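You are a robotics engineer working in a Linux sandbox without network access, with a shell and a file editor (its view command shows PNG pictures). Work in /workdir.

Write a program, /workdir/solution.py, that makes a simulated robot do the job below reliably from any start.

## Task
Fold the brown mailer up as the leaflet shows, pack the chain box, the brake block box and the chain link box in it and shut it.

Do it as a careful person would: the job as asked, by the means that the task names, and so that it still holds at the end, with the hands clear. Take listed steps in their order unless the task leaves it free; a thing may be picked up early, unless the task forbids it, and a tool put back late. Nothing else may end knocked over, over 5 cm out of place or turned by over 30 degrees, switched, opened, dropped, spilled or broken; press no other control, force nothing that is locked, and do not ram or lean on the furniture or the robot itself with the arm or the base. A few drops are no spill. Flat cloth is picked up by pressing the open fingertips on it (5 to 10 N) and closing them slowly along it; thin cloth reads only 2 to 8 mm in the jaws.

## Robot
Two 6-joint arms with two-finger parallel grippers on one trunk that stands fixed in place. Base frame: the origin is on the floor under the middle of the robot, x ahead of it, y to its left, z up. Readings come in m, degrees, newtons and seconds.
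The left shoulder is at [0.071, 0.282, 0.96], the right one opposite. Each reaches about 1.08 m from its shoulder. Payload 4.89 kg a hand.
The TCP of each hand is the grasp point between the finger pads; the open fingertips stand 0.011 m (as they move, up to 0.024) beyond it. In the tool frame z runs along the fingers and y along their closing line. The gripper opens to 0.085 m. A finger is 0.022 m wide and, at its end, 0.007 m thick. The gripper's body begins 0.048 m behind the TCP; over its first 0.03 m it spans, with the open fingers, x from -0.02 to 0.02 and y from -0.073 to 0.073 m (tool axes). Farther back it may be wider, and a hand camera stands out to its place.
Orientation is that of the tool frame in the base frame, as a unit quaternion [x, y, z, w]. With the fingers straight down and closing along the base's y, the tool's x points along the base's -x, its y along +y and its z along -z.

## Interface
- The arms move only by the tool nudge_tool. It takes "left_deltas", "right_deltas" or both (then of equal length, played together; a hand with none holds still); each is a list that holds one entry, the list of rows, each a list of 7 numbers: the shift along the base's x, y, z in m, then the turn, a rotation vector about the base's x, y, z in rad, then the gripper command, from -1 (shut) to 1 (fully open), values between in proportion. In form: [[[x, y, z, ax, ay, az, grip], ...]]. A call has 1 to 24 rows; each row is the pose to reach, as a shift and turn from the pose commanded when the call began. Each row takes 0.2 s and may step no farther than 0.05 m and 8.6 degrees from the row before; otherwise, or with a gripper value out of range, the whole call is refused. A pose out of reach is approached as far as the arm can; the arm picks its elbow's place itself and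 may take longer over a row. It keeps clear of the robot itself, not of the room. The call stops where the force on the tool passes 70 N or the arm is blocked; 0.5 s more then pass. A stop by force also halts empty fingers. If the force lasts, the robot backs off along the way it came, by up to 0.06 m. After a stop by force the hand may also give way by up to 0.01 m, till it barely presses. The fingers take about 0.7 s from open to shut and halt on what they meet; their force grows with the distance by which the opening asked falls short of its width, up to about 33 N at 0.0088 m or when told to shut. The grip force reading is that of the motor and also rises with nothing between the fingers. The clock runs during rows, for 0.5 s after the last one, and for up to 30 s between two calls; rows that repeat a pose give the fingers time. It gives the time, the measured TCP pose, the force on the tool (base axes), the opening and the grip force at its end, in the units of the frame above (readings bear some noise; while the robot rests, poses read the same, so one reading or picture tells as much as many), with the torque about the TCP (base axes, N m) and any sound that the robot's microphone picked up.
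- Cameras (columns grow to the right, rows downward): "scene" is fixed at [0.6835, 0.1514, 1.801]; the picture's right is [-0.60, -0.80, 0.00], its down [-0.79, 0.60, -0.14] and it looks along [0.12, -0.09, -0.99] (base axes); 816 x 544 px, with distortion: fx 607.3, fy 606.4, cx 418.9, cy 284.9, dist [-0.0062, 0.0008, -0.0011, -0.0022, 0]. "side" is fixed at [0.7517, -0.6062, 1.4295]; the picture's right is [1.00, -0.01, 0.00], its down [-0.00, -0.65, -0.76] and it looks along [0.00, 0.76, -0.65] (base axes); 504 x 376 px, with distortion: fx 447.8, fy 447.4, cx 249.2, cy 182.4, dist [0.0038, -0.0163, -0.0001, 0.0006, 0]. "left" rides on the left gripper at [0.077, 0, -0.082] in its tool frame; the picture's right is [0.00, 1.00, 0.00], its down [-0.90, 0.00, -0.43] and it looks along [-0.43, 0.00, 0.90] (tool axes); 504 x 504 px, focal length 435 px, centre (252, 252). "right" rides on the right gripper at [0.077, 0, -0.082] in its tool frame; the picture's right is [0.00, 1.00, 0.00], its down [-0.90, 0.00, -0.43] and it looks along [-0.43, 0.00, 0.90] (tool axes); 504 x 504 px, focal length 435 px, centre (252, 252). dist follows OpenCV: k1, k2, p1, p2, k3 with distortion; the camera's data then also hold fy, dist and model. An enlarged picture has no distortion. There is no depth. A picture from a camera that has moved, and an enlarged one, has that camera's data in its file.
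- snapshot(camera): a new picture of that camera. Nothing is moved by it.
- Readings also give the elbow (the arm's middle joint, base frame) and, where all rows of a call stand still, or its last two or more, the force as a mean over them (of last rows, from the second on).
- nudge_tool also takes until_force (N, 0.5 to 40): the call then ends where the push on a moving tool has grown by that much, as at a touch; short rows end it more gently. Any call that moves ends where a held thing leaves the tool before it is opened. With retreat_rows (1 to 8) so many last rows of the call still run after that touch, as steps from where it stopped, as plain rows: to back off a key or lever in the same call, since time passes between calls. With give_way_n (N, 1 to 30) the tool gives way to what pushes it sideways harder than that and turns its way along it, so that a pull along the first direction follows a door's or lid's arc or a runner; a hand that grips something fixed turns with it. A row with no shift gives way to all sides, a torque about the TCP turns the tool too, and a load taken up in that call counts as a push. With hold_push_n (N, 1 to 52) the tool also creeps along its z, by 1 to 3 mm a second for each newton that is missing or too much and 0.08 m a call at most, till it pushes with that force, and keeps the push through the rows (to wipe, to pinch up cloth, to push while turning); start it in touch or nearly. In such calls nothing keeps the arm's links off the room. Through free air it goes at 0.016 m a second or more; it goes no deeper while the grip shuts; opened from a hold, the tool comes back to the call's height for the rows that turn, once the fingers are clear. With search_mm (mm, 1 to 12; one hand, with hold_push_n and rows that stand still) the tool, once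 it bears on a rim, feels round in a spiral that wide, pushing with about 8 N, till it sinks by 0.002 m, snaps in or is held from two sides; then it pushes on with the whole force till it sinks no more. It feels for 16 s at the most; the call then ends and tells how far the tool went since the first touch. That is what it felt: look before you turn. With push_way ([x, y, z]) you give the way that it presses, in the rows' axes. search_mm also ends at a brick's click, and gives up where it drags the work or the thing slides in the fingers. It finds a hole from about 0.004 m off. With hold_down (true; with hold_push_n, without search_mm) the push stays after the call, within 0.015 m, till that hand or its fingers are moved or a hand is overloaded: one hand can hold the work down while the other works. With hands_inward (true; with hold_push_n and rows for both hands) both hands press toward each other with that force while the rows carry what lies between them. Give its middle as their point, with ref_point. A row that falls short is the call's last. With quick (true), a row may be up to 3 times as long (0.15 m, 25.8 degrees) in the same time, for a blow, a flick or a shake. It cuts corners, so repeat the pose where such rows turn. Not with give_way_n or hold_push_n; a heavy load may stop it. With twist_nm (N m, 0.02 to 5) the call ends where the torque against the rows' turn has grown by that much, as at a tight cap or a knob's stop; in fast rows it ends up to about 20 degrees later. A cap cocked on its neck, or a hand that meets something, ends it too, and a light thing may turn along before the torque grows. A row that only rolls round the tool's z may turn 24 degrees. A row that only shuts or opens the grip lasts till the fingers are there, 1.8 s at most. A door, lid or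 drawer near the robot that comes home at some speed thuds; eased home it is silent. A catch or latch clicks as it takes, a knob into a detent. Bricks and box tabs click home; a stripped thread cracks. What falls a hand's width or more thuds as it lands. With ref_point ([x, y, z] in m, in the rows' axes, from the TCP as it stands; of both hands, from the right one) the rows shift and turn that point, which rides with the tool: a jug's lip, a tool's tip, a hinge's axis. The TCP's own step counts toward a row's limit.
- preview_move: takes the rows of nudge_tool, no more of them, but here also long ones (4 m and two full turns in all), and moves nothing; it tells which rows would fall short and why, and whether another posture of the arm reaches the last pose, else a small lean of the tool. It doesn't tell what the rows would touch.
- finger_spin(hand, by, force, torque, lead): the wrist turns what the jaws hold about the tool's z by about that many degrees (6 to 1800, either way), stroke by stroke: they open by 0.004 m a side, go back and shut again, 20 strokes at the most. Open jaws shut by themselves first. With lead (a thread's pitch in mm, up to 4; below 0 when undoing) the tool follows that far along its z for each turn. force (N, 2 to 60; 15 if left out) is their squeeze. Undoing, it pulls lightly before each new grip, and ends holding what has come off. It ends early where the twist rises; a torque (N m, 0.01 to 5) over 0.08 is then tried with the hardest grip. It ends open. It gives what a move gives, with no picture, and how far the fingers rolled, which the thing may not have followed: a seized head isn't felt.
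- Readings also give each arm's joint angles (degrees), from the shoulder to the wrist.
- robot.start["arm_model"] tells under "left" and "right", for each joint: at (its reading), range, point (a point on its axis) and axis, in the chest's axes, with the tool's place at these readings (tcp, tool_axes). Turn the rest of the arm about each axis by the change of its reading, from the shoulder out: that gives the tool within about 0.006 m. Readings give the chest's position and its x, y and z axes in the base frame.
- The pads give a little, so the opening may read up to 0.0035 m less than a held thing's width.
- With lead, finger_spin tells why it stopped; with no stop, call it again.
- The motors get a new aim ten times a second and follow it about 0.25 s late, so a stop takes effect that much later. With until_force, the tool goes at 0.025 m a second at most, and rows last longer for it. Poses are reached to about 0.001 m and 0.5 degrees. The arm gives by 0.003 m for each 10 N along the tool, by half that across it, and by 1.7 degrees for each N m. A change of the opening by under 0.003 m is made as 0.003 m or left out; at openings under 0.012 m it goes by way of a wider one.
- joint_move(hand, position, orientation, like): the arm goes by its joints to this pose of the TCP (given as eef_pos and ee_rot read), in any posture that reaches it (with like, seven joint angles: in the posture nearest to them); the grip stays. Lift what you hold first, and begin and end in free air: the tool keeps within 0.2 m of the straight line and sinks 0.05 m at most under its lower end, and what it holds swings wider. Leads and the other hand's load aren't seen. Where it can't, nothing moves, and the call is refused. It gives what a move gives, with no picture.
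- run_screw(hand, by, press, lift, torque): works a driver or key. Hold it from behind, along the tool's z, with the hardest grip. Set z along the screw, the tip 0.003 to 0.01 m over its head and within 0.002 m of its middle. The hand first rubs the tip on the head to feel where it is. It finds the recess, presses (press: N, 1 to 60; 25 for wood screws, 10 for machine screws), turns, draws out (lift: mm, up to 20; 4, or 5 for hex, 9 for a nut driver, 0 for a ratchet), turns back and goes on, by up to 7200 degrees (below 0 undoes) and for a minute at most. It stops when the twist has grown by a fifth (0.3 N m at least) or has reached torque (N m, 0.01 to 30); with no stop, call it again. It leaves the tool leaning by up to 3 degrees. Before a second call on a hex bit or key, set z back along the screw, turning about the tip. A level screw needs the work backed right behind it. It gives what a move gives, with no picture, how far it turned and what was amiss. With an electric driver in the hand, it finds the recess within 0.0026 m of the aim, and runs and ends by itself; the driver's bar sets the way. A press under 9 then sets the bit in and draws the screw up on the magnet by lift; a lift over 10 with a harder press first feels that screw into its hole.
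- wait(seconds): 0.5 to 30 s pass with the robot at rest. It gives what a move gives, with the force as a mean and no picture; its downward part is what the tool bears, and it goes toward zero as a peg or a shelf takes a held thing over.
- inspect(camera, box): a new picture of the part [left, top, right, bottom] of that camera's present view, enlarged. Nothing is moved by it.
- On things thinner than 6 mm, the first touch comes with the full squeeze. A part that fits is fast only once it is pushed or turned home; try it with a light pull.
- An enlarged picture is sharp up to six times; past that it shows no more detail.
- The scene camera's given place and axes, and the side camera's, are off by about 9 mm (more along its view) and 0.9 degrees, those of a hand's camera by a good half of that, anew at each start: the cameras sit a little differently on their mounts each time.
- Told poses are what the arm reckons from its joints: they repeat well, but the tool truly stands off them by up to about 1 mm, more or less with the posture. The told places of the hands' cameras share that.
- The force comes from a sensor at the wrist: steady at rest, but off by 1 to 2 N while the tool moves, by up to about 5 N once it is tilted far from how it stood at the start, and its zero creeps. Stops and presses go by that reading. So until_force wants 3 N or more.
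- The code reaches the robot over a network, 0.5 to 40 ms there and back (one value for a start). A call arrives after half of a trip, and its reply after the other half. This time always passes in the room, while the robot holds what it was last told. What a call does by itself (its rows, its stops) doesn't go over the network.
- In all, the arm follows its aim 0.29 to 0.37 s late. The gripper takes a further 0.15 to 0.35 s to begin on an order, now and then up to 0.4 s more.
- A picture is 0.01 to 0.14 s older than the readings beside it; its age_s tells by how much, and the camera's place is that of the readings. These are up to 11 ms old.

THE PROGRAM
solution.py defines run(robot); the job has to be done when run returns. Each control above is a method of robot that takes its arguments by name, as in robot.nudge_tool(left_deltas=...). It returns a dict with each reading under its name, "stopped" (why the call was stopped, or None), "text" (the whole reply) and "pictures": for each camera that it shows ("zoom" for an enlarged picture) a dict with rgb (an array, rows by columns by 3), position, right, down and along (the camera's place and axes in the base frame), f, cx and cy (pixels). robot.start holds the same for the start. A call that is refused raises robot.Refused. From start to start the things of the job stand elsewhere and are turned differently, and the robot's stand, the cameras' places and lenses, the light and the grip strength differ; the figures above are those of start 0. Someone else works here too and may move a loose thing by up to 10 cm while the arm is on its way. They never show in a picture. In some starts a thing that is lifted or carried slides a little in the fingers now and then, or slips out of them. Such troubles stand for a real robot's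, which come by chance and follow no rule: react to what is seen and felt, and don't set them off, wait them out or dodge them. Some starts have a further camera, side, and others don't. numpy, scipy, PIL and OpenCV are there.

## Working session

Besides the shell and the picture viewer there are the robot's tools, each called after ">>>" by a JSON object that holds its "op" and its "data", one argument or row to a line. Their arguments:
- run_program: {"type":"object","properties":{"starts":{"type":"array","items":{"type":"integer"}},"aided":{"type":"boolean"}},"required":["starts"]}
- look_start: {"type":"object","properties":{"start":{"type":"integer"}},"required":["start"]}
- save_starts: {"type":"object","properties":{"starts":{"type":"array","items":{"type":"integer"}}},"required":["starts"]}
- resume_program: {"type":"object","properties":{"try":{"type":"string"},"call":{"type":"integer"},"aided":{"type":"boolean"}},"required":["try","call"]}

Start 0 reads:
time: 0.0
left_eef_pos: [0.65, 0.3336, 1.0279]
left_ee_rot: [0.0, 1.0, 0.0, 0.0]
left_ft_force: [0.0, 0.0, 0.0]
left_torque: [0.0, 0.0, 0.0]
left_opening: 0.0852
left_grip_force: 0.1
left_joint angles: [-4.7, 13.9, 0.0, 91.2, 105.1, 90.0, -4.6]
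left_elbow: [0.1629, 0.4212, 1.372]
right_eef_pos: [0.5779, -0.231, 1.0758]
right_ee_rot: [0.001, 1.0, 0.0, -0.001]
right_ft_force: [0.0, 0.0, 0.0]
right_torque: [0.0, 0.0, 0.0]
right_opening: 0.0852
right_grip_force: 0.0
right_joint angles: [6.0, 6.6, 0.0, 92.8, 99.3, 90.0, 6.1]
right_elbow: [0.1071, -0.4079, 1.382]
chest position: [0.0, 0.0001, 0.9599]
chest axes: [[1.0, -0.0004, 0.0], [0.0004, 1.0, 0.0], [0.0, 0.0, 1.0]]
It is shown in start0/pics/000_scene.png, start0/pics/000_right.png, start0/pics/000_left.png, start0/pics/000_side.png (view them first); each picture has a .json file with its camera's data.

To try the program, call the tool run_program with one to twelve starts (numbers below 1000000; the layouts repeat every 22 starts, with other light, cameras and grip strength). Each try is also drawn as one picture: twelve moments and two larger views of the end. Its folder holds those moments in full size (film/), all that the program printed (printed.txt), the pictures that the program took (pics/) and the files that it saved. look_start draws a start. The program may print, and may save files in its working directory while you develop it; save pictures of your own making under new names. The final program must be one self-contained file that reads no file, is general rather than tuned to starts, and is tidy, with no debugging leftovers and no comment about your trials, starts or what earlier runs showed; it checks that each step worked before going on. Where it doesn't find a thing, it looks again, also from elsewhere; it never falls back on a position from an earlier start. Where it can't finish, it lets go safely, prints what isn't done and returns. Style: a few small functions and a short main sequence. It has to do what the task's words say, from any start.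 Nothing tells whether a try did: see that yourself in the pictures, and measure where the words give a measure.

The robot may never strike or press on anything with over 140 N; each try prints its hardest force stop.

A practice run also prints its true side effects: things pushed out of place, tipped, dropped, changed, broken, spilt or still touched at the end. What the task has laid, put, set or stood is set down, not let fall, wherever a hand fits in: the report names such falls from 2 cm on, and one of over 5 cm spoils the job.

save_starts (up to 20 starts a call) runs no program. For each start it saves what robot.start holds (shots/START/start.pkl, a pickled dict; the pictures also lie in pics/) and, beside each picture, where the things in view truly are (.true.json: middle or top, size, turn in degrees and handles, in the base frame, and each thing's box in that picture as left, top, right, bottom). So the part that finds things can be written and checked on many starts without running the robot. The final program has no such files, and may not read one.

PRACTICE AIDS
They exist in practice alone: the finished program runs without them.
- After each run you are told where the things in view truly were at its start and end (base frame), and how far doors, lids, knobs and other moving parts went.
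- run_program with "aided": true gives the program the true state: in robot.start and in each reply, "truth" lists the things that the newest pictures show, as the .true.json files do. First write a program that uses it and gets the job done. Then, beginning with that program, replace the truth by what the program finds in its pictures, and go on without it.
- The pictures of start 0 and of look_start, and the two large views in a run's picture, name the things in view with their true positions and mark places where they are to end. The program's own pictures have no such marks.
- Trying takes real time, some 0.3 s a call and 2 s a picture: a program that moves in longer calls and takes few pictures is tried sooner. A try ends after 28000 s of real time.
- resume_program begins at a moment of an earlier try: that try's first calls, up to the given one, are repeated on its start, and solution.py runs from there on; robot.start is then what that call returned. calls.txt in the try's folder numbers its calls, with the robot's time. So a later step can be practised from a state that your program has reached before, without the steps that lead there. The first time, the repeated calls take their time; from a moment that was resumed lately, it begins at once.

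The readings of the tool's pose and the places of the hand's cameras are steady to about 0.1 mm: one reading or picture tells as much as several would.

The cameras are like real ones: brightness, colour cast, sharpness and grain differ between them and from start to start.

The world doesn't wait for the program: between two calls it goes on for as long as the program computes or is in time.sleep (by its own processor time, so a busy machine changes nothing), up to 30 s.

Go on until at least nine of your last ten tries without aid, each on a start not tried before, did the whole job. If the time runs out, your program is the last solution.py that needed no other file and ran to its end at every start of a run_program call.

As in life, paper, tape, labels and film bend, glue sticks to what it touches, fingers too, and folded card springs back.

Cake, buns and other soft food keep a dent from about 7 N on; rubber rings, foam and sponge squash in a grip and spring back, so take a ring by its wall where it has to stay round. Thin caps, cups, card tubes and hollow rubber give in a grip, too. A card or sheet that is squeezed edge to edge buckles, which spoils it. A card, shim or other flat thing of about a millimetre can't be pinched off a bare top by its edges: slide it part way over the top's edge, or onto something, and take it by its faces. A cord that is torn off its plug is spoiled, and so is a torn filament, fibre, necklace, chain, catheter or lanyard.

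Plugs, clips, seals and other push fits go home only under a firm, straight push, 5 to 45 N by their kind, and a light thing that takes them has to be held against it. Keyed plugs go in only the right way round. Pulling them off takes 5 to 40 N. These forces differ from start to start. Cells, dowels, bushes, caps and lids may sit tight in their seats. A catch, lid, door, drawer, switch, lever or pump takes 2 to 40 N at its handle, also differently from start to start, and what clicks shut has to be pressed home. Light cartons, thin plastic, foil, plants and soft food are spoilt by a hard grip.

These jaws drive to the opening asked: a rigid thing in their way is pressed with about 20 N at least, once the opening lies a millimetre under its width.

```bash
cd /workdir && ls -laR . | head -60 && cat start0/pics/*.json
```

```text
.:
total 16
drwxr-xr-x  4 agent agent 4096 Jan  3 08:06 .
drwxr-xr-x 22 root  root  4096 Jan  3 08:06 ..
drwxr-xr-x  2 agent agent 4096 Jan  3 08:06 pics
drwxr-xr-x  3 agent agent 4096 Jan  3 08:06 start0

./pics:
total 8
drwxr-xr-x 2 agent agent 4096 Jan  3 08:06 .
drwxr-xr-x 4 agent agent 4096 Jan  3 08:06 ..

./start0:
total 12
drwxr-xr-x 3 agent agent 4096 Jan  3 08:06 .
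drwxr-xr-x 4 agent agent 4096 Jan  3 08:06 ..
drwxr-xr-x 2 agent agent 4096 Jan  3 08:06 pics

./start0/pics:
total 1724
drwxr-xr-x 2 agent agent   4096 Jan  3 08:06 .
drwxr-xr-x 3 agent agent   4096 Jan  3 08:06 ..
-rw-r--r-- 1 agent agent    194 Jan  1  1970 000_left.json
-rw-r--r-- 1 agent agent 351464 Jan  1  1970 000_left.png
-rw-r--r-- 1 agent agent    197 Jan  1  1970 000_right.json
-rw-r--r-- 1 agent agent 336030 Jan  1  1970 000_right.png
-rw-r--r-- 1 agent agent    278 Jan  1  1970 000_scene.json
-rw-r--r-- 1 agent agent 727701 Jan  1  1970 000_scene.png
-rw-r--r-- 1 agent agent    275 Jan  1  1970 000_side.json
-rw-r--r-- 1 agent agent 317330 Jan  1  1970 000_side.png
{"position": [0.573, 0.3343, 1.1093], "right": [-0.0008, 1.0, -0.0005], "down": [0.903, 0.0009, 0.4295], "along": [0.4295, -0.0001, -0.903], "f": 435.1, "cx": 252.0, "cy": 252.0, "age_s": 0.106}{"position": [0.5015, -0.2304, 1.1587], "right": [0.0022, 1.0, 0.0004], "down": [0.9036, -0.0021, 0.4283], "along": [0.4283, -0.0006, -0.9037], "f": 435.1, "cx": 252.0, "cy": 252.0, "age_s": 0.091}{"position": [0.6835, 0.1514, 1.801], "right": [-0.6043, -0.7968, 0.0], "down": [-0.7884, 0.5979, -0.1445], "along": [0.1151, -0.0873, -0.9895], "f": 607.3, "cx": 418.9, "cy": 284.9, "fy": 606.4, "dist": [-0.0062, 0.0008, -0.0011, -0.0022, 0], "model": "radial", "age_s": 0.082}{"position": [0.7517, -0.6062, 1.4295], "right": [1.0, -0.0058, 0.0], "down": [-0.0038, -0.6544, -0.7561], "along": [0.0044, 0.7561, -0.6544], "f": 447.8, "cx": 249.2, "cy": 182.4, "fy": 447.4, "dist": [0.0038, -0.0163, -0.0001, 0.0006, 0], "model": "radial", "age_s": 0.104}
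```

View /workdir/start0/pics/000_scene.png

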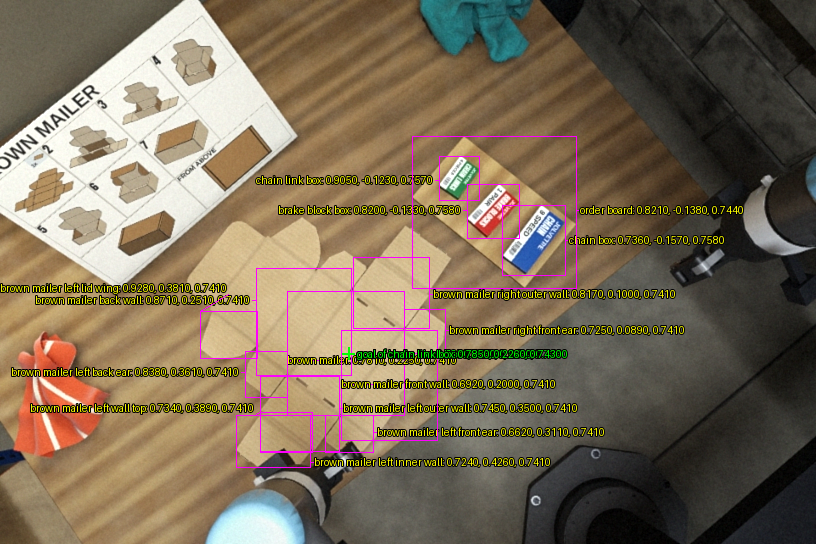

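View /workdir/start0/pics/000_side.png

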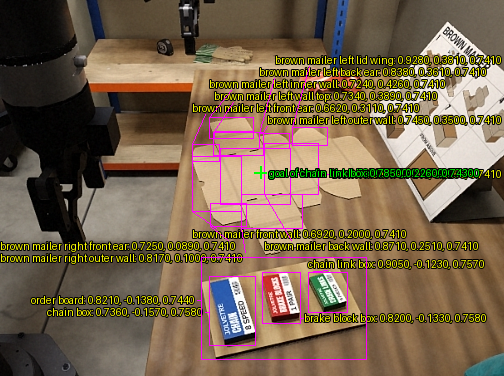

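View /workdir/start0/pics/000_left.png

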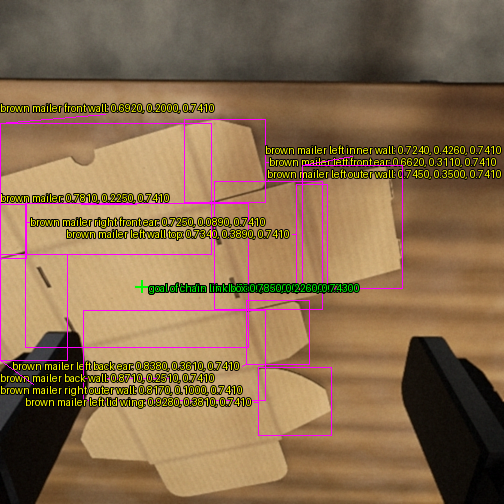

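View /workdir/start0/pics/000_right.png

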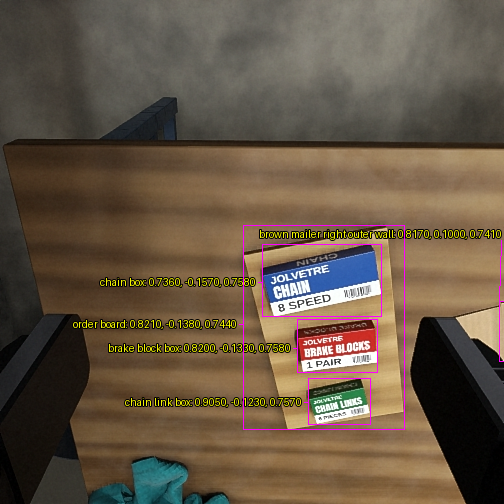

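>>> {"op": "save_starts", "data": {
  "starts": [0,1,2,3,4,5,6,7,8,9,10,11,12,13,14,15,16,17,18,19]
}}

```text
shots/0: start.pkl, pics/000_scene.true.json, pics/000_right.true.json, pics/000_left.true.json, pics/000_side.true.json
shots/1: start.pkl, pics/000_scene.true.json, pics/000_right.true.json, pics/000_left.true.json, pics/000_side.true.json
shots/2: start.pkl, pics/000_scene.true.json, pics/000_right.true.json, pics/000_left.true.json, pics/000_side.true.json
shots/3: start.pkl, pics/000_scene.true.json, pics/000_right.true.json, pics/000_left.true.json, pics/000_side.true.json
shots/4: start.pkl, pics/000_scene.true.json, pics/000_right.true.json, pics/000_left.true.json, pics/000_side.true.json
shots/5: start.pkl, pics/000_scene.true.json, pics/000_right.true.json, pics/000_left.true.json, pics/000_side.true.json
shots/6: start.pkl, pics/000_scene.true.json, pics/000_right.true.json, pics/000_left.true.json, pics/000_side.true.json
shots/7: start.pkl, pics/000_scene.true.json, pics/000_right.true.json, pics/000_left.true.json, pics/000_side.true.json
shots/8: start.pkl, pics/000_scene.true.json, pics/000_right.true.json, pics/000_left.true.json, pics/000_side.true.json
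shots/9: start.pkl, pics/000_scene.true.json, pics/000_right.true.json, pics/000_left.true.json, pics/000_side.true.json
shots/10: start.pkl, pics/000_scene.true.json, pics/000_right.true.json, pics/000_left.true.json, pics/000_side.true.json
shots/11: start.pkl, pics/000_scene.true.json, pics/000_right.true.json, pics/000_left.true.json, pics/000_side.true.json
shots/12: start.pkl, pics/000_scene.true.json, pics/000_right.true.json, pics/000_left.true.json, pics/000_side.true.json
shots/13: start.pkl, pics/000_scene.true.json, pics/000_right.true.json, pics/000_left.true.json, pics/000_side.true.json
shots/14: start.pkl, pics/000_scene.true.json, pics/000_right.true.json, pics/000_left.true.json, pics/000_side.true.json
shots/15: start.pkl, pics/000_scene.true.json, pics/000_right.true.json, pics/000_left.true.json, pics/000_side.true.json
shots/16: start.pkl, pics/000_scene.true.json, pics/000_right.true.json, pics/000_left.true.json, pics/000_side.true.json
shots/17: start.pkl, pics/000_scene.true.json, pics/000_right.true.json, pics/000_left.true.json, pics/000_side.true.json
shots/18: start.pkl, pics/000_scene.true.json, pics/000_right.true.json, pics/000_left.true.json, pics/000_side.true.json
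shots/19: start.pkl, pics/000_scene.true.json, pics/000_right.true.json, pics/000_left.true.json, pics/000_side.true.json
```

```bash
cd /workdir && ls -R shots | head -40; cat shots/0/pics/*scene*.true.json; nproc; free -g; python -V; pip list 2>/dev/null
```

```text
shots:
0
1
10
11
12
13
14
15
16
17
18
19
2
3
4
5
6
7
8
9

shots/0:
pics
start.pkl

shots/0/pics:
000_left.json
000_left.png
000_left.true.json
000_right.json
000_right.png
000_right.true.json
000_scene.json
000_scene.png
000_scene.true.json
000_side.json
000_side.png
000_side.true.json

{"time_s": 0.0, "things": [{"name": "brown mailer", "centre": [0.781, 0.225, 0.741], "size": [0.186, 0.113, 0.003], "yaw": -74.0, "tilt": 0, "foot_top_z": [0.74, 0.743], "box": [287, 291, 404, 415]}, {"name": "chain box", "centre": [0.736, -0.157, 0.758], "size": [0.115, 0.052, 0.018], "yaw": 105.0, "tilt": 0, "foot_top_z": [0.749, 0.767], "box": [502, 205, 565, 275]}, {"name": "brown mailer inside", "top": [0.785, 0.226, 0.743], "size": [0.142, 0.086], "yaw": -74.0}, {"name": "brake block box", "centre": [0.82, -0.133, 0.758], "size": [0.085, 0.048, 0.018], "yaw": 100.0, "tilt": 0, "foot_top_z": [0.749, 0.767], "box": [467, 184, 519, 238]}, {"name": "chain link box", "centre": [0.905, -0.123, 0.757], "size": [0.066, 0.042, 0.017], "yaw": 107.0, "tilt": 0, "foot_top_z": [0.749, 0.766], "box": [439, 156, 479, 200]}, {"name": "brown mailer left front ear", "centre": [0.662, 0.311, 0.741], "handles": [[0.66, 0.33, 0.741]], "moves": "turns", "axis": [0.96, 0.28, 0.0], "pivot": [0.666, 0.286, 0.741], "now": -0.0, "shut_open": [90.0, 0.0], "box": [325, 415, 373, 452]}, {"name": "brown mailer left outer wall", "centre": [0.745, 0.35, 0.741], "moves": "turns", "axis": [0.96, 0.28, 0.0], "pivot": [0.756, 0.315, 0.741], "now": -0.0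, "shut_open": [90.0, 0.0], "box": [260, 376, 339, 451]}, {"name": "brown mailer left wall top", "centre": [0.734, 0.389, 0.741], "moves": "turns", "axis": [0.96, 0.28, 0.0], "pivot": [0.735, 0.385, 0.741], "now": 0.0, "shut_open": [90.0, 0.0], "box": [260, 412, 312, 452]}, {"name": "brown mailer left inner wall", "centre": [0.724, 0.426, 0.741], "handles": [[0.716, 0.453, 0.741]], "moves": "turns", "axis": [0.96, 0.28, 0.0], "pivot": [0.734, 0.392, 0.741], "now": 0.0, "shut_open": [90.0, 0.0], "box": [236, 415, 310, 467]}, {"name": "brown mailer front wall", "centre": [0.692, 0.2, 0.741], "moves": "turns", "axis": [-0.28, 0.96, 0.0], "pivot": [0.727, 0.21, 0.741], "now": 0.0, "shut_open": [90.0, 0.0], "box": [341, 330, 437, 440]}, {"name": "brown mailer left back ear", "centre": [0.838, 0.361, 0.741], "handles": [[0.829, 0.379, 0.741]], "moves": "turns", "axis": [0.96, 0.28, 0.0], "pivot": [0.847, 0.338, 0.741], "now": 0.0, "shut_open": [90.0, 0.0], "box": [245, 351, 287, 397]}, {"name": "brown mailer back wall", "centre": [0.871, 0.251, 0.741], "moves": "turns", "axis": [0.28, -0.96, 0.0], "pivot": [0.836, 0.241, 0.741], "now": -0.0, "shut_open": [90.0, 0.0], "box": [256, 268, 351, 375]}, {"name": "brown mailer right front ear", "centre": [0.725, 0.089, 0.741], "handles": [[0.734, 0.072, 0.741]], "moves": "turns", "axis": [-0.96, -0.28, 0.0], "pivot": [0.716, 0.113, 0.741], "now": -0.0, "shut_open": [90.0, 0.0], "box": [404, 309, 445, 353]}, {"name": "brown mailer left lid wing", "centre": [0.928, 0.381, 0.741], "handles": [[0.93, 0.412, 0.741]], "moves": "turns", "axis": [0.96, 0.28, 0.0], "pivot": [0.934, 0.355, 0.741], "now": 0.0, "shut_open": [90.0, 0.0], "box": [200, 311, 257, 358]}, {"name": "brown mailer right outer wall", "centre": [0.817, 0.1, 0.741], "moves":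 "turns", "axis": [-0.96, -0.28, 0.0], "pivot": [0.807, 0.136, 0.741], "now": -0.0, "shut_open": [90.0, 0.0], "box": [353, 257, 429, 328]}, {"name": "order board", "centre": [0.821, -0.138, 0.744], "size": [0.15, 0.26, 0.009], "yaw": 103.0, "tilt": 0, "foot_top_z": [0.74, 0.749], "box": [412, 136, 576, 288]}]}2
               total        used        free      shared  buff/cache   available
Mem:               3           0           3           0           0           3
Swap:              0           0           0
Python 3.13.15
```

>>> {"op": "save_starts", "data": {
  "starts": [20,21,22,23,24,25,26,27,28,29,30,31,32,33,34,35,36,37,38,39]
}}

```text
shots/20: start.pkl, pics/000_scene.true.json, pics/000_right.true.json, pics/000_left.true.json, pics/000_side.true.json
shots/21: start.pkl, pics/000_scene.true.json, pics/000_right.true.json, pics/000_left.true.json, pics/000_side.true.json
shots/22: start.pkl, pics/000_scene.true.json, pics/000_right.true.json, pics/000_left.true.json, pics/000_side.true.json
shots/23: start.pkl, pics/000_scene.true.json, pics/000_right.true.json, pics/000_left.true.json, pics/000_side.true.json
shots/24: start.pkl, pics/000_scene.true.json, pics/000_right.true.json, pics/000_left.true.json, pics/000_side.true.json
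shots/25: start.pkl, pics/000_scene.true.json, pics/000_right.true.json, pics/000_left.true.json, pics/000_side.true.json
shots/26: start.pkl, pics/000_scene.true.json, pics/000_right.true.json, pics/000_left.true.json, pics/000_side.true.json
shots/27: start.pkl, pics/000_scene.true.json, pics/000_right.true.json, pics/000_left.true.json, pics/000_side.true.json
shots/28: start.pkl, pics/000_scene.true.json, pics/000_right.true.json, pics/000_left.true.json, pics/000_side.true.json
shots/29: start.pkl, pics/000_scene.true.json, pics/000_right.true.json, pics/000_left.true.json, pics/000_side.true.json
shots/30: start.pkl, pics/000_scene.true.json, pics/000_right.true.json, pics/000_left.true.json, pics/000_side.true.json
shots/31: start.pkl, pics/000_scene.true.json, pics/000_right.true.json, pics/000_left.true.json, pics/000_side.true.json
shots/32: start.pkl, pics/000_scene.true.json, pics/000_right.true.json, pics/000_left.true.json, pics/000_side.true.json
shots/33: start.pkl, pics/000_scene.true.json, pics/000_right.true.json, pics/000_left.true.json, pics/000_side.true.json
shots/34: start.pkl, pics/000_scene.true.json, pics/000_right.true.json, pics/000_left.true.json, pics/000_side.true.json
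shots/35: start.pkl, pics/000_scene.true.json, pics/000_right.true.json, pics/000_left.true.json, pics/000_side.true.json
shots/36: start.pkl, pics/000_scene.true.json, pics/000_right.true.json, pics/000_left.true.json, pics/000_side.true.json
shots/37: start.pkl, pics/000_scene.true.json, pics/000_right.true.json, pics/000_left.true.json, pics/000_side.true.json
shots/38: start.pkl, pics/000_scene.true.json, pics/000_right.true.json, pics/000_left.true.json, pics/000_side.true.json
shots/39: start.pkl, pics/000_scene.true.json, pics/000_right.true.json, pics/000_left.true.json, pics/000_side.true.json
```

```bash
cd /workdir && cat > truth.py <<'E'
import json,glob,pickle
def things(s):
    d={}
    for f in sorted(glob.glob(f'shots/{s}/pics/*.true.json')):
        for t in json.load(open(f))['things']:
            t.pop('box',None); d[t['name']]=t
    return d
def start(s): return pickle.load(open(f'shots/{s}/start.pkl','rb'))
E
python -c "
from truth import *
import cv2,scipy,numpy
print(cv2.__version__,scipy.__version__,numpy.__version__)
for s in range(24):
    d=things(s); st=start(s)
    print(s, list(st['pictures']), st['chest position'], st['left_eef_pos'], st['right_eef_pos'])
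    for k,t in d.items():
        if 'size' in t: print('   ',k,t.get('centre',t.get('top')),t['size'],t['yaw'],t.get('foot_top_z'))
st=start(0)
print({k:v for k,v in st.items() if k!='pictures'})
"
```

```text
4.12.0 1.16.1 2.3.5
0 ['scene', 'right', 'left', 'side'] [0.0, 0.0001, 0.9599] [0.65, 0.3336, 1.0279] [0.5779, -0.231, 1.0758]
    brown mailer [0.781, 0.225, 0.741] [0.186, 0.113, 0.003] -74.0 [0.74, 0.743]
    chain box [0.736, -0.157, 0.758] [0.115, 0.052, 0.018] 105.0 [0.749, 0.767]
    brown mailer inside [0.785, 0.226, 0.743] [0.142, 0.086] -74.0 None
    brake block box [0.82, -0.133, 0.758] [0.085, 0.048, 0.018] 100.0 [0.749, 0.767]
    chain link box [0.905, -0.123, 0.757] [0.066, 0.042, 0.017] 107.0 [0.749, 0.766]
    order board [0.821, -0.138, 0.744] [0.15, 0.26, 0.009] 103.0 [0.74, 0.749]
1 ['scene', 'right', 'left', 'side'] [-0.0, 0.0001, 0.9599] [0.5129, 0.3513, 1.07] [0.5403, -0.1487, 1.0565]
    brown mailer [0.771, 0.308, 0.741] [0.186, 0.113, 0.003] -102.0 [0.74, 0.743]
    chain box [0.929, -0.073, 0.758] [0.115, 0.052, 0.018] -86.0 [0.749, 0.767]
    brown mailer inside [0.775, 0.307, 0.743] [0.142, 0.086] -102.0 None
    brake block box [0.841, -0.081, 0.758] [0.085, 0.048, 0.018] -91.0 [0.749, 0.767]
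    chain link box [0.756, -0.076, 0.757] [0.066, 0.042, 0.017] -84.0 [0.749, 0.766]
    order board [0.841, -0.076, 0.744] [0.15, 0.26, 0.009] -88.0 [0.74, 0.749]
2 ['scene', 'right', 'left', 'side'] [0.0001, -0.0, 0.9599] [0.6893, 0.3423, 1.044] [0.6926, -0.2886, 1.0227]
    brown mailer [0.763, 0.29, 0.741] [0.186, 0.113, 0.003] -73.0 [0.74, 0.743]
    chain box [0.699, -0.152, 0.758] [0.115, 0.052, 0.018] 83.0 [0.749, 0.767]
    brown mailer inside [0.767, 0.291, 0.743] [0.142, 0.086] -73.0 None
    brake block box [0.786, -0.162, 0.758] [0.085, 0.048, 0.018] 78.0 [0.749, 0.767]
    chain link box [0.869, -0.184, 0.757] [0.066, 0.042, 0.017] 85.0 [0.749, 0.766]
    order board [0.786, -0.167, 0.744] [0.15, 0.26, 0.009] 81.0 [0.74, 0.749]
3 ['scene', 'right', 'left', 'side'] [-0.0, 0.0, 0.9599] [0.5071, 0.24, 1.0521] [0.6672, -0.2456, 0.9733]
    brown mailer [0.758, 0.265, 0.741] [0.186, 0.113, 0.003] -106.0 [0.74, 0.743]
    chain box [0.761, -0.231, 0.758] [0.115, 0.052, 0.018] -159.0 [0.749, 0.767]
    brown mailer inside [0.762, 0.263, 0.743] [0.142, 0.086] -106.0 None
    brake block box [0.728, -0.149, 0.758] [0.085, 0.048, 0.018] -164.0 [0.749, 0.767]
    chain link box [0.709, -0.066, 0.757] [0.066, 0.042, 0.017] -157.0 [0.749, 0.766]
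    order board [0.733, -0.147, 0.744] [0.15, 0.26, 0.009] -161.0 [0.74, 0.749]
4 ['scene', 'right', 'left', 'side'] [0.0, 0.0001, 0.9599] [0.5166, 0.3217, 0.9935] [0.6556, -0.2388, 1.0467]
    brown mailer [0.709, 0.219, 0.741] [0.186, 0.113, 0.003] -94.0 [0.74, 0.743]
    chain box [0.902, -0.111, 0.758] [0.115, 0.052, 0.018] -83.0 [0.749, 0.767]
    brown mailer inside [0.713, 0.218, 0.743] [0.142, 0.086] -94.0 None
    brake block box [0.815, -0.123, 0.758] [0.085, 0.048, 0.018] -88.0 [0.749, 0.767]
    chain link box [0.729, -0.122, 0.757] [0.066, 0.042, 0.017] -81.0 [0.749, 0.766]
    order board [0.814, -0.118, 0.744] [0.15, 0.26, 0.009] -85.0 [0.74, 0.749]
5 ['scene', 'right', 'left', 'side'] [0.0001, 0.0001, 0.9601] [0.596, 0.3367, 1.0129] [0.6144, -0.1089, 0.9758]
    brown mailer [0.755, 0.317, 0.741] [0.186, 0.113, 0.003] -84.0 [0.74, 0.743]
    chain box [0.774, 0.001, 0.758] [0.115, 0.052, 0.018] -2.0 [0.749, 0.767]
    brown mailer inside [0.758, 0.318, 0.743] [0.142, 0.086] -84.0 None
    brake block box [0.773, -0.088, 0.758] [0.085, 0.048, 0.018] -7.0 [0.749, 0.767]
    chain link box [0.758, -0.172, 0.757] [0.066, 0.042, 0.017] 0.0 [0.749, 0.766]
    order board [0.768, -0.087, 0.744] [0.15, 0.26, 0.009] -4.0 [0.74, 0.749]
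6 ['scene', 'right', 'left', 'side'] [-0.0, -0.0001, 0.96] [0.6252, 0.3288, 1.0104] [0.6381, -0.287, 0.9913]
    brown mailer [0.755, 0.229, 0.741] [0.186, 0.113, 0.003] -75.0 [0.74, 0.743]
    chain box [0.881, -0.161, 0.758] [0.115, 0.052, 0.018] -93.0 [0.749, 0.767]
    brown mailer inside [0.759, 0.23, 0.743] [0.142, 0.086] -75.0 None
    brake block box [0.793, -0.157, 0.758] [0.085, 0.048, 0.018] -98.0 [0.749, 0.767]
    chain link box [0.71, -0.14, 0.757] [0.066, 0.042, 0.017] -91.0 [0.749, 0.766]
    order board [0.794, -0.152, 0.744] [0.15, 0.26, 0.009] -95.0 [0.74, 0.749]
7 ['scene', 'right', 'left', 'side'] [0.0, -0.0, 0.96] [0.6531, 0.2513, 1.0586] [0.633, -0.2822, 1.0675]
    brown mailer [0.77, 0.287, 0.741] [0.186, 0.113, 0.003] -78.0 [0.74, 0.743]
    chain box [0.845, -0.12, 0.758] [0.115, 0.052, 0.018] -32.0 [0.749, 0.767]
    brown mailer inside [0.774, 0.288, 0.743] [0.142, 0.086] -78.0 None
    brake block box [0.801, -0.196, 0.758] [0.085, 0.048, 0.018] -37.0 [0.749, 0.767]
    chain link box [0.746, -0.262, 0.757] [0.066, 0.042, 0.017] -30.0 [0.749, 0.766]
    order board [0.797, -0.193, 0.744] [0.15, 0.26, 0.009] -34.0 [0.74, 0.749]
8 ['scene', 'right', 'left', 'side'] [-0.0, 0.0, 0.9602] [0.7082, 0.3186, 0.9896] [0.6731, -0.2786, 0.9766]
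    brown mailer [0.77, 0.237, 0.741] [0.186, 0.113, 0.003] -28.0 [0.74, 0.743]
    chain box [0.816, -0.18, 0.758] [0.115, 0.052, 0.018] 114.0 [0.749, 0.767]
    brown mailer inside [0.772, 0.24, 0.743] [0.142, 0.086] -28.0 None
    brake block box [0.895, -0.143, 0.758] [0.085, 0.048, 0.018] 109.0 [0.749, 0.767]
    chain link box [0.978, -0.119, 0.757] [0.066, 0.042, 0.017] 116.0 [0.749, 0.766]
9 ['scene', 'right', 'left', 'side'] [0.0001, 0.0001, 0.9601] [0.5404, 0.1487, 1.0784] [0.5259, -0.1953, 1.0537]
    brown mailer [0.757, 0.157, 0.741] [0.186, 0.113, 0.003] -87.0 [0.74, 0.743]
    chain box [0.927, -0.193, 0.758] [0.115, 0.052, 0.018] -69.0 [0.749, 0.767]
    brown mailer inside [0.761, 0.157, 0.743] [0.142, 0.086] -87.0 None
    brake block box [0.846, -0.227, 0.758] [0.085, 0.048, 0.018] -74.0 [0.749, 0.767]
    chain link box [0.763, -0.247, 0.757] [0.066, 0.042, 0.017] -67.0 [0.749, 0.766]
    order board [0.844, -0.222, 0.744] [0.15, 0.26, 0.009] -71.0 [0.74, 0.749]
10 ['scene', 'right', 'left', 'side'] [-0.0001, -0.0001, 0.96] [0.6458, 0.3587, 1.0065] [0.5186, -0.214, 1.0642]
    brown mailer [0.775, 0.222, 0.741] [0.186, 0.113, 0.003] -73.0 [0.74, 0.743]
    chain box [0.692, -0.272, 0.758] [0.115, 0.052, 0.018] 163.0 [0.749, 0.767]
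    brown mailer inside [0.778, 0.224, 0.743] [0.142, 0.086] -73.0 None
    brake block box [0.717, -0.187, 0.758] [0.085, 0.048, 0.018] 158.0 [0.749, 0.767]
    chain link box [0.753, -0.11, 0.757] [0.066, 0.042, 0.017] 165.0 [0.749, 0.766]
    order board [0.721, -0.189, 0.744] [0.15, 0.26, 0.009] 161.0 [0.74, 0.749]
11 ['scene', 'right', 'left', 'side'] [-0.0001, 0.0001, 0.9601] [0.6195, 0.2381, 1.0424] [0.6327, -0.2736, 1.0197]
    brown mailer [0.723, 0.216, 0.741] [0.186, 0.113, 0.003] -67.0 [0.74, 0.743]
    chain box [0.889, -0.133, 0.758] [0.115, 0.052, 0.018] -77.0 [0.749, 0.767]
    brown mailer inside [0.727, 0.218, 0.743] [0.142, 0.086] -67.0 None
    brake block box [0.803, -0.155, 0.758] [0.085, 0.048, 0.018] -82.0 [0.749, 0.767]
    chain link box [0.718, -0.162, 0.757] [0.066, 0.042, 0.017] -75.0 [0.749, 0.766]
    order board [0.803, -0.15, 0.744] [0.15, 0.26, 0.009] -79.0 [0.74, 0.749]
12 ['scene', 'right', 'left', 'side'] [0.0, -0.0001, 0.9599] [0.571, 0.3284, 0.9894] [0.7031, -0.286, 1.0269]
    brown mailer [0.752, 0.211, 0.741] [0.186, 0.113, 0.003] -90.0 [0.74, 0.743]
    chain box [0.687, -0.18, 0.758] [0.115, 0.052, 0.018] 104.0 [0.749, 0.767]
    brown mailer inside [0.756, 0.211, 0.743] [0.142, 0.086] -90.0 None
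    brake block box [0.772, -0.157, 0.758] [0.085, 0.048, 0.018] 99.0 [0.749, 0.767]
    chain link box [0.857, -0.148, 0.757] [0.066, 0.042, 0.017] 106.0 [0.749, 0.766]
    order board [0.773, -0.162, 0.744] [0.15, 0.26, 0.009] 102.0 [0.74, 0.749]
13 ['scene', 'right', 'left', 'side'] [0.0, 0.0001, 0.96] [0.5309, 0.3488, 0.9955] [0.579, -0.1414, 1.0241]
    brown mailer [0.76, 0.342, 0.741] [0.186, 0.113, 0.003] -99.0 [0.74, 0.743]
    chain box [0.695, -0.043, 0.758] [0.115, 0.052, 0.018] 75.0 [0.749, 0.767]
    brown mailer inside [0.764, 0.342, 0.743] [0.142, 0.086] -99.0 None
    brake block box [0.78, -0.064, 0.758] [0.085, 0.048, 0.018] 70.0 [0.749, 0.767]
    chain link box [0.859, -0.097, 0.757] [0.066, 0.042, 0.017] 77.0 [0.749, 0.766]
    order board [0.779, -0.069, 0.744] [0.15, 0.26, 0.009] 73.0 [0.74, 0.749]
14 ['scene', 'right', 'left', 'side'] [0.0001, 0.0001, 0.9601] [0.6842, 0.312, 1.0049] [0.5279, -0.1882, 1.0821]
    brown mailer [0.769, 0.22, 0.741] [0.186, 0.113, 0.003] -89.0 [0.74, 0.743]
    chain box [0.786, -0.266, 0.758] [0.115, 0.052, 0.018] 173.0 [0.749, 0.767]
    brown mailer inside [0.773, 0.22, 0.743] [0.142, 0.086] -89.0 None
    brake block box [0.795, -0.179, 0.758] [0.085, 0.048, 0.018] 168.0 [0.749, 0.767]
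    chain link box [0.818, -0.096, 0.757] [0.066, 0.042, 0.017] 175.0 [0.749, 0.766]
15 ['scene', 'right', 'left', 'side'] [0.0001, 0.0001, 0.9601] [0.5472, 0.1199, 1.0533] [0.5817, -0.3268, 1.0427]
    brown mailer [0.757, 0.11, 0.741] [0.186, 0.113, 0.003] -81.0 [0.74, 0.743]
    chain box [0.899, -0.236, 0.758] [0.115, 0.052, 0.018] -76.0 [0.749, 0.767]
    brown mailer inside [0.761, 0.111, 0.743] [0.142, 0.086] -81.0 None
    brake block box [0.814, -0.259, 0.758] [0.085, 0.048, 0.018] -81.0 [0.749, 0.767]
    chain link box [0.729, -0.267, 0.757] [0.066, 0.042, 0.017] -74.0 [0.749, 0.766]
    order board [0.813, -0.254, 0.744] [0.15, 0.26, 0.009] -78.0 [0.74, 0.749]
16 ['scene', 'right', 'left', 'side'] [-0.0001, -0.0, 0.9599] [0.5908, 0.2964, 0.9745] [0.5774, -0.2926, 0.9811]
    brown mailer [0.792, 0.215, 0.741] [0.186, 0.113, 0.003] -79.0 [0.74, 0.743]
    chain box [0.753, -0.108, 0.758] [0.115, 0.052, 0.018] 14.0 [0.749, 0.767]
    brown mailer inside [0.795, 0.216, 0.743] [0.142, 0.086] -79.0 None
    brake block box [0.776, -0.193, 0.758] [0.085, 0.048, 0.018] 9.0 [0.749, 0.767]
    chain link box [0.784, -0.278, 0.757] [0.066, 0.042, 0.017] 16.0 [0.749, 0.766]
    order board [0.771, -0.194, 0.744] [0.15, 0.26, 0.009] 12.0 [0.74, 0.749]
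17 ['scene', 'right', 'left', 'side'] [-0.0001, 0.0002, 0.96] [0.6398, 0.3649, 1.0258] [0.6235, -0.2157, 0.9841]
    brown mailer [0.748, 0.27, 0.741] [0.186, 0.113, 0.003] -97.0 [0.74, 0.743]
    chain box [0.705, -0.097, 0.758] [0.115, 0.052, 0.018] 91.0 [0.749, 0.767]
    brown mailer inside [0.752, 0.27, 0.743] [0.142, 0.086] -97.0 None
    brake block box [0.793, -0.093, 0.758] [0.085, 0.048, 0.018] 86.0 [0.749, 0.767]
    chain link box [0.878, -0.103, 0.757] [0.066, 0.042, 0.017] 93.0 [0.749, 0.766]
    order board [0.793, -0.098, 0.744] [0.15, 0.26, 0.009] 89.0 [0.74, 0.749]
18 ['scene', 'right', 'left', 'side'] [-0.0001, 0.0, 0.9599] [0.5108, 0.2295, 1.0656] [0.6903, -0.1931, 1.0041]
    brown mailer [0.738, 0.224, 0.741] [0.186, 0.113, 0.003] -100.0 [0.74, 0.743]
    chain box [0.912, -0.013, 0.758] [0.115, 0.052, 0.018] 4.0 [0.749, 0.767]
    brown mailer inside [0.742, 0.224, 0.743] [0.142, 0.086] -100.0 None
    brake block box [0.921, -0.101, 0.758] [0.085, 0.048, 0.018] -1.0 [0.749, 0.767]
    chain link box [0.916, -0.186, 0.757] [0.066, 0.042, 0.017] 6.0 [0.749, 0.766]
    order board [0.916, -0.101, 0.744] [0.15, 0.26, 0.009] 2.0 [0.74, 0.749]
19 ['scene', 'right', 'left', 'side'] [-0.0, 0.0001, 0.9602] [0.6934, 0.3642, 1.0375] [0.5671, -0.1846, 0.9862]
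    brown mailer [0.722, 0.28, 0.741] [0.186, 0.113, 0.003] -75.0 [0.74, 0.743]
    chain box [0.785, -0.078, 0.758] [0.115, 0.052, 0.018] 100.0 [0.749, 0.767]
    brown mailer inside [0.726, 0.281, 0.743] [0.142, 0.086] -75.0 None
    brake block box [0.871, -0.062, 0.758] [0.085, 0.048, 0.018] 95.0 [0.749, 0.767]
    chain link box [0.957, -0.059, 0.757] [0.066, 0.042, 0.017] 102.0 [0.749, 0.766]
20 ['scene', 'right', 'left', 'side'] [0.0, 0.0001, 0.96] [0.6728, 0.4216, 0.9933] [0.5893, -0.219, 1.0289]
    brown mailer [0.756, 0.227, 0.741] [0.186, 0.113, 0.003] -110.0 [0.74, 0.743]
    chain box [0.932, -0.122, 0.758] [0.115, 0.052, 0.018] -98.0 [0.749, 0.767]
    brown mailer inside [0.76, 0.226, 0.743] [0.142, 0.086] -110.0 None
    brake block box [0.844, -0.113, 0.758] [0.085, 0.048, 0.018] -103.0 [0.749, 0.767]
    chain link box [0.762, -0.09, 0.757] [0.066, 0.042, 0.017] -96.0 [0.749, 0.766]
    order board [0.845, -0.108, 0.744] [0.15, 0.26, 0.009] -100.0 [0.74, 0.749]
21 ['scene', 'right', 'left', 'side'] [-0.0001, 0.0, 0.96] [0.6773, 0.3328, 0.9836] [0.5407, -0.2599, 1.0147]
    brown mailer [0.733, 0.255, 0.741] [0.186, 0.113, 0.003] -79.0 [0.74, 0.743]
    chain box [0.702, -0.131, 0.758] [0.115, 0.052, 0.018] 55.0 [0.749, 0.767]
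    brown mailer inside [0.737, 0.256, 0.743] [0.142, 0.086] -79.0 None
    brake block box [0.775, -0.181, 0.758] [0.085, 0.048, 0.018] 50.0 [0.749, 0.767]
    chain link box [0.837, -0.239, 0.757] [0.066, 0.042, 0.017] 57.0 [0.749, 0.766]
22 ['scene', 'right', 'left', 'side'] [0.0001, -0.0, 0.9599] [0.6554, 0.2703, 1.043] [0.6748, -0.2569, 0.9985]
    brown mailer [0.781, 0.225, 0.741] [0.186, 0.113, 0.003] -74.0 [0.74, 0.743]
    chain box [0.736, -0.157, 0.758] [0.115, 0.052, 0.018] 105.0 [0.749, 0.767]
    brown mailer inside [0.785, 0.226, 0.743] [0.142, 0.086] -74.0 None
    brake block box [0.82, -0.133, 0.758] [0.085, 0.048, 0.018] 100.0 [0.749, 0.767]
    chain link box [0.905, -0.123, 0.757] [0.066, 0.042, 0.017] 107.0 [0.749, 0.766]
    order board [0.821, -0.138, 0.744] [0.15, 0.26, 0.009] 103.0 [0.74, 0.749]
23 ['scene', 'right', 'left', 'side'] [-0.0002, -0.0, 0.96] [0.6252, 0.3549, 1.0283] [0.5899, -0.1874, 1.0134]
    brown mailer [0.771, 0.308, 0.741] [0.186, 0.113, 0.003] -102.0 [0.74, 0.743]
    chain box [0.929, -0.073, 0.758] [0.115, 0.052, 0.018] -86.0 [0.749, 0.767]
    brown mailer inside [0.775, 0.307, 0.743] [0.142, 0.086] -102.0 None
    brake block box [0.841, -0.081, 0.758] [0.085, 0.048, 0.018] -91.0 [0.749, 0.767]
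    chain link box [0.756, -0.076, 0.757] [0.066, 0.042, 0.017] -84.0 [0.749, 0.766]
    order board [0.841, -0.076, 0.744] [0.15, 0.26, 0.009] -88.0 [0.74, 0.749]
{'stopped': None, 'text': 'time: 0.0\nleft_eef_pos: [0.65, 0.3336, 1.0279]\nleft_ee_rot: [0.0, 1.0, 0.0, 0.0]\nleft_ft_force: [0.0, 0.0, 0.0]\nleft_torque: [0.0, 0.0, 0.0]\nleft_opening: 0.0852\nleft_grip_force: 0.1\nleft_joint angles: [-4.7, 13.9, 0.0, 91.2, 105.1, 90.0, -4.6]\nleft_elbow: [0.1629, 0.4212, 1.372]\nright_eef_pos: [0.5779, -0.231, 1.0758]\nright_ee_rot: [0.001, 1.0, 0.0, -0.001]\nright_ft_force: [0.0, 0.0, 0.0]\nright_torque: [0.0, 0.0, 0.0]\nright_opening: 0.0852\nright_grip_force: 0.0\nright_joint angles: [6.0, 6.6, 0.0, 92.8, 99.3, 90.0, 6.1]\nright_elbow: [0.1071, -0.4079, 1.382]\nchest position: [0.0, 0.0001, 0.9599]\nchest axes: [[1.0, -0.0004, 0.0], [0.0004, 1.0, 0.0], [0.0, 0.0, 1.0]]', 'time': 0.0, 'left_eef_pos': [0.65, 0.3336, 1.0279], 'left_ee_rot': [0.0, 1.0, 0.0, 0.0], 'left_ft_force': [0.0, 0.0, 0.0], 'left_torque': [0.0, 0.0, 0.0], 'left_opening': 0.0852, 'left_grip_force': 0.1, 'left_joint angles': [-4.7, 13.9, 0.0, 91.2, 105.1, 90.0, -4.6], 'left_elbow': [0.1629, 0.4212, 1.372], 'right_eef_pos': [0.5779, -0.231, 1.0758], 'right_ee_rot': [0.001, 1.0, 0.0, -0.001], 'right_ft_force': [0.0, 0.0, 0.0], 'right_torque': [0.0, 0.0, 0.0], 'right_opening': 0.0852, 'right_grip_force': 0.0, 'right_joint angles': [6.0, 6.6, 0.0, 92.8, 99.3, 90.0, 6.1], 'right_elbow': [0.1071, -0.4079, 1.382], 'chest position': [0.0, 0.0001, 0.9599], 'chest axes': [[1.0, -0.0004, 0.0], [0.0004, 1.0, 0.0], [0.0, 0.0, 1.0]], 'arm_model': {'left': {'at': [-4.71, 13.94, 0.0, 91.19, 105.13, 89.96, -4.65], 'range': [[-170.0, 170.0], [-95.0, 112.0], [0.0, 0.0], [2.0, 164.0], [-66.0, 273.0], [-170.0, 170.0], [-175.0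, 175.0]], 'point': [[0.06, 0.42, 0.0], [0.0713, 0.2825, 0.0], [0.0713, 0.2825, 0.0], [0.1626, 0.4214, 0.4125], [0.5398, 0.4525, 0.3101], [0.5502, 0.326, 0.3101], [0.6498, 0.3341, 0.2101]], 'axis': [[0.0, 0.0, -1.0], [-0.0822, 0.9966, 0.0], [0.0, 0.0, 0.0], [-0.0822, 0.9966, 0.0], [0.0822, -0.9966, 0.0], [0.9966, 0.0822, -0.0002], [0.0001, 0.0007, 1.0]], 'slides': [False, False, False, False, False, False, False], 'tcp': [0.6498, 0.334, 0.068], 'tool_axes': [[-1.0, -0.0011, 0.0001], [-0.0011, 1.0, -0.0007], [-0.0001, -0.0007, -1.0]]}, 'right': {'at': [6.0, 6.57, 0.0, 92.83, 99.3, 89.98, 6.08], 'range': [[-170.0, 170.0], [-95.0, 112.0], [0.0, 0.0], [2.0, 164.0], [-66.0, 273.0], [-170.0, 170.0], [-175.0, 175.0]], 'point': [[0.06, -0.42, 0.0], [0.0456, -0.2828, 0.0], [0.0456, -0.2828, 0.0], [0.1077, -0.408, 0.4222], [0.4923, -0.3675, 0.3581], [0.479, -0.2412, 0.3581], [0.5783, -0.2308, 0.258]], 'axis': [[0.0, 0.0, 1.0], [-0.1045, 0.9945, 0.0], [0.0, 0.0, 0.0], [-0.1045, 0.9945, 0.0], [0.1045, -0.9945, 0.0], [-0.9945, -0.1045, 0.0018], [-0.0018, 0.0001, -1.0]], 'slides': [False, False, False, False, False, False, False], 'tcp': [0.578, -0.2308, 0.1159], 'tool_axes': [[-1.0, 0.0013, 0.0018], [0.0013, 1.0, 0.0001], [-0.0018, 0.0001, -1.0]]}}}
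```

```bash
cd /workdir && mkdir -p tmp && python -c "
from truth import *
import cv2,numpy as np
for k in range(2):
    ims=[cv2.resize(cv2.imread(f'shots/{s}/pics/000_scene.png'),(612,408),interpolation=cv2.INTER_AREA) for s in range(k*12,k*12+12)]
    for i,im in enumerate(ims): cv2.putText(im,str(k*12+i),(5,25),0,1,(0,255,255),2)
    cv2.imwrite(f'tmp/m{k}.jpg',np.vstack([np.hstack(ims[r*3:r*3+3]) for r in range(4)]))
import numpy as np
# local geometry
from collections import defaultdict
acc=defaultdict(list)
for s in range(40):
    d=things(s); m=d['brown mailer']
    # yaw from pivots
    a=np.array(d['brown mailer left outer wall']['pivot'])-np.array(m['centre']) if 'brown mailer left outer wall' in d else None
    yaw=np.radians(m['yaw']+90); R=np.array([[np.cos(yaw),np.sin(yaw),0],[-np.sin(yaw),np.cos(yaw),0],[0,0,1]])
    for k,t in d.items():
        if 'pivot' in t:
            acc[k].append(np.r_[R@(np.array(t['centre'])-m['centre']),R@(np.array(t['pivot'])-m['centre']),R@(np.array(t.get('handles',[m['centre']])[0])-m['centre']),R@t['axis'],t['shut_open']])
np.set_printoptions(precision=4,suppress=True,linewidth=200)
for k,v in acc.items(): print(k,len(v),np.mean(v,0))
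print([ (s,list(start(s)['pictures'])) for s in range(24,40)])
"
```

```text
brown mailer left front ear 40 [-0.0914  0.1154  0.     -0.0935  0.0901  0.     -0.0875  0.1345  0.      1.0002 -0.0018  0.     90.      0.    ]
brown mailer left outer wall 40 [ 0.0004  0.1299  0.      0.0003  0.0933  0.      0.      0.      0.      1.0002 -0.0018  0.     90.      0.    ]
brown mailer left wall top 38 [ 0.0005  0.1699  0.      0.0004  0.1663  0.      0.      0.      0.      1.0001 -0.0018  0.     90.      0.    ]
brown mailer left inner wall 34 [ 0.0004  0.209   0.      0.0005  0.1731  0.      0.0005  0.2374  0.      1.0002 -0.0015  0.     90.      0.    ]
brown mailer front wall 40 [-0.0926  0.      0.     -0.0564  0.0001  0.      0.      0.      0.      0.0018  1.0002  0.     90.      0.    ]
brown mailer left back ear 31 [ 0.0919  0.115   0.      0.094   0.0897  0.      0.0881  0.1342  0.      1.0003 -0.0018  0.     90.      0.    ]
brown mailer back wall 34 [ 0.0933 -0.0002  0.      0.0567 -0.0001  0.      0.      0.      0.     -0.0022 -1.0004  0.     90.      0.    ]
brown mailer right front ear 38 [-0.0917 -0.1149  0.     -0.0937 -0.0898  0.     -0.0879 -0.1342  0.     -1.0003  0.0018  0.     90.      0.    ]
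brown mailer left lid wing 8 [ 0.1837  0.1094  0.      0.1826  0.0824  0.      0.1942  0.1384  0.      1.0005  0.0027  0.     90.      0.    ]
brown mailer right outer wall 39 [-0.0001 -0.13    0.     -0.0001 -0.0933  0.      0.      0.      0.     -1.0002  0.0018  0.     90.      0.    ]
brown mailer right inner wall 17 [-0.0003 -0.2091  0.     -0.0002 -0.1729  0.     -0.0003 -0.2373  0.     -1.0003  0.0027  0.     90.      0.    ]
brown mailer right wall top 23 [-0.0002 -0.1698  0.     -0.0003 -0.1662  0.      0.      0.      0.     -0.9996  0.0023  0.     90.      0.    ]
brown mailer right back ear 8 [ 0.0914 -0.1154  0.      0.0936 -0.09    0.      0.0877 -0.1345  0.     -0.9996  0.0035  0.     90.      0.    ]
brown mailer lid 3 [ 0.1844 -0.0002  0.      0.1296 -0.0001  0.      0.      0.      0.      0.0025 -1.0007  0.     90.      0.    ]
brown mailer right lid wing 1 [ 0.1847 -0.1086  0.      0.1829 -0.0815  0.      0.1948 -0.1373  0.     -0.9946 -0.0028  0.     90.      0.    ]
[(24, ['scene', 'right', 'left', 'side']), (25, ['scene', 'right', 'left', 'side']), (26, ['scene', 'right', 'left', 'side']), (27, ['scene', 'right', 'left', 'side']), (28, ['scene', 'right', 'left', 'side']), (29, ['scene', 'right', 'left', 'side']), (30, ['scene', 'right', 'left', 'side']), (31, ['scene', 'right', 'left', 'side']), (32, ['scene', 'right', 'left', 'side']), (33, ['scene', 'right', 'left', 'side']), (34, ['scene', 'right', 'left', 'side']), (35, ['scene', 'right', 'left', 'side']), (36, ['scene', 'right', 'left', 'side']), (37, ['scene', 'right', 'left', 'side']), (38, ['scene', 'right', 'left', 'side']), (39, ['scene', 'right', 'left', 'side'])]
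```

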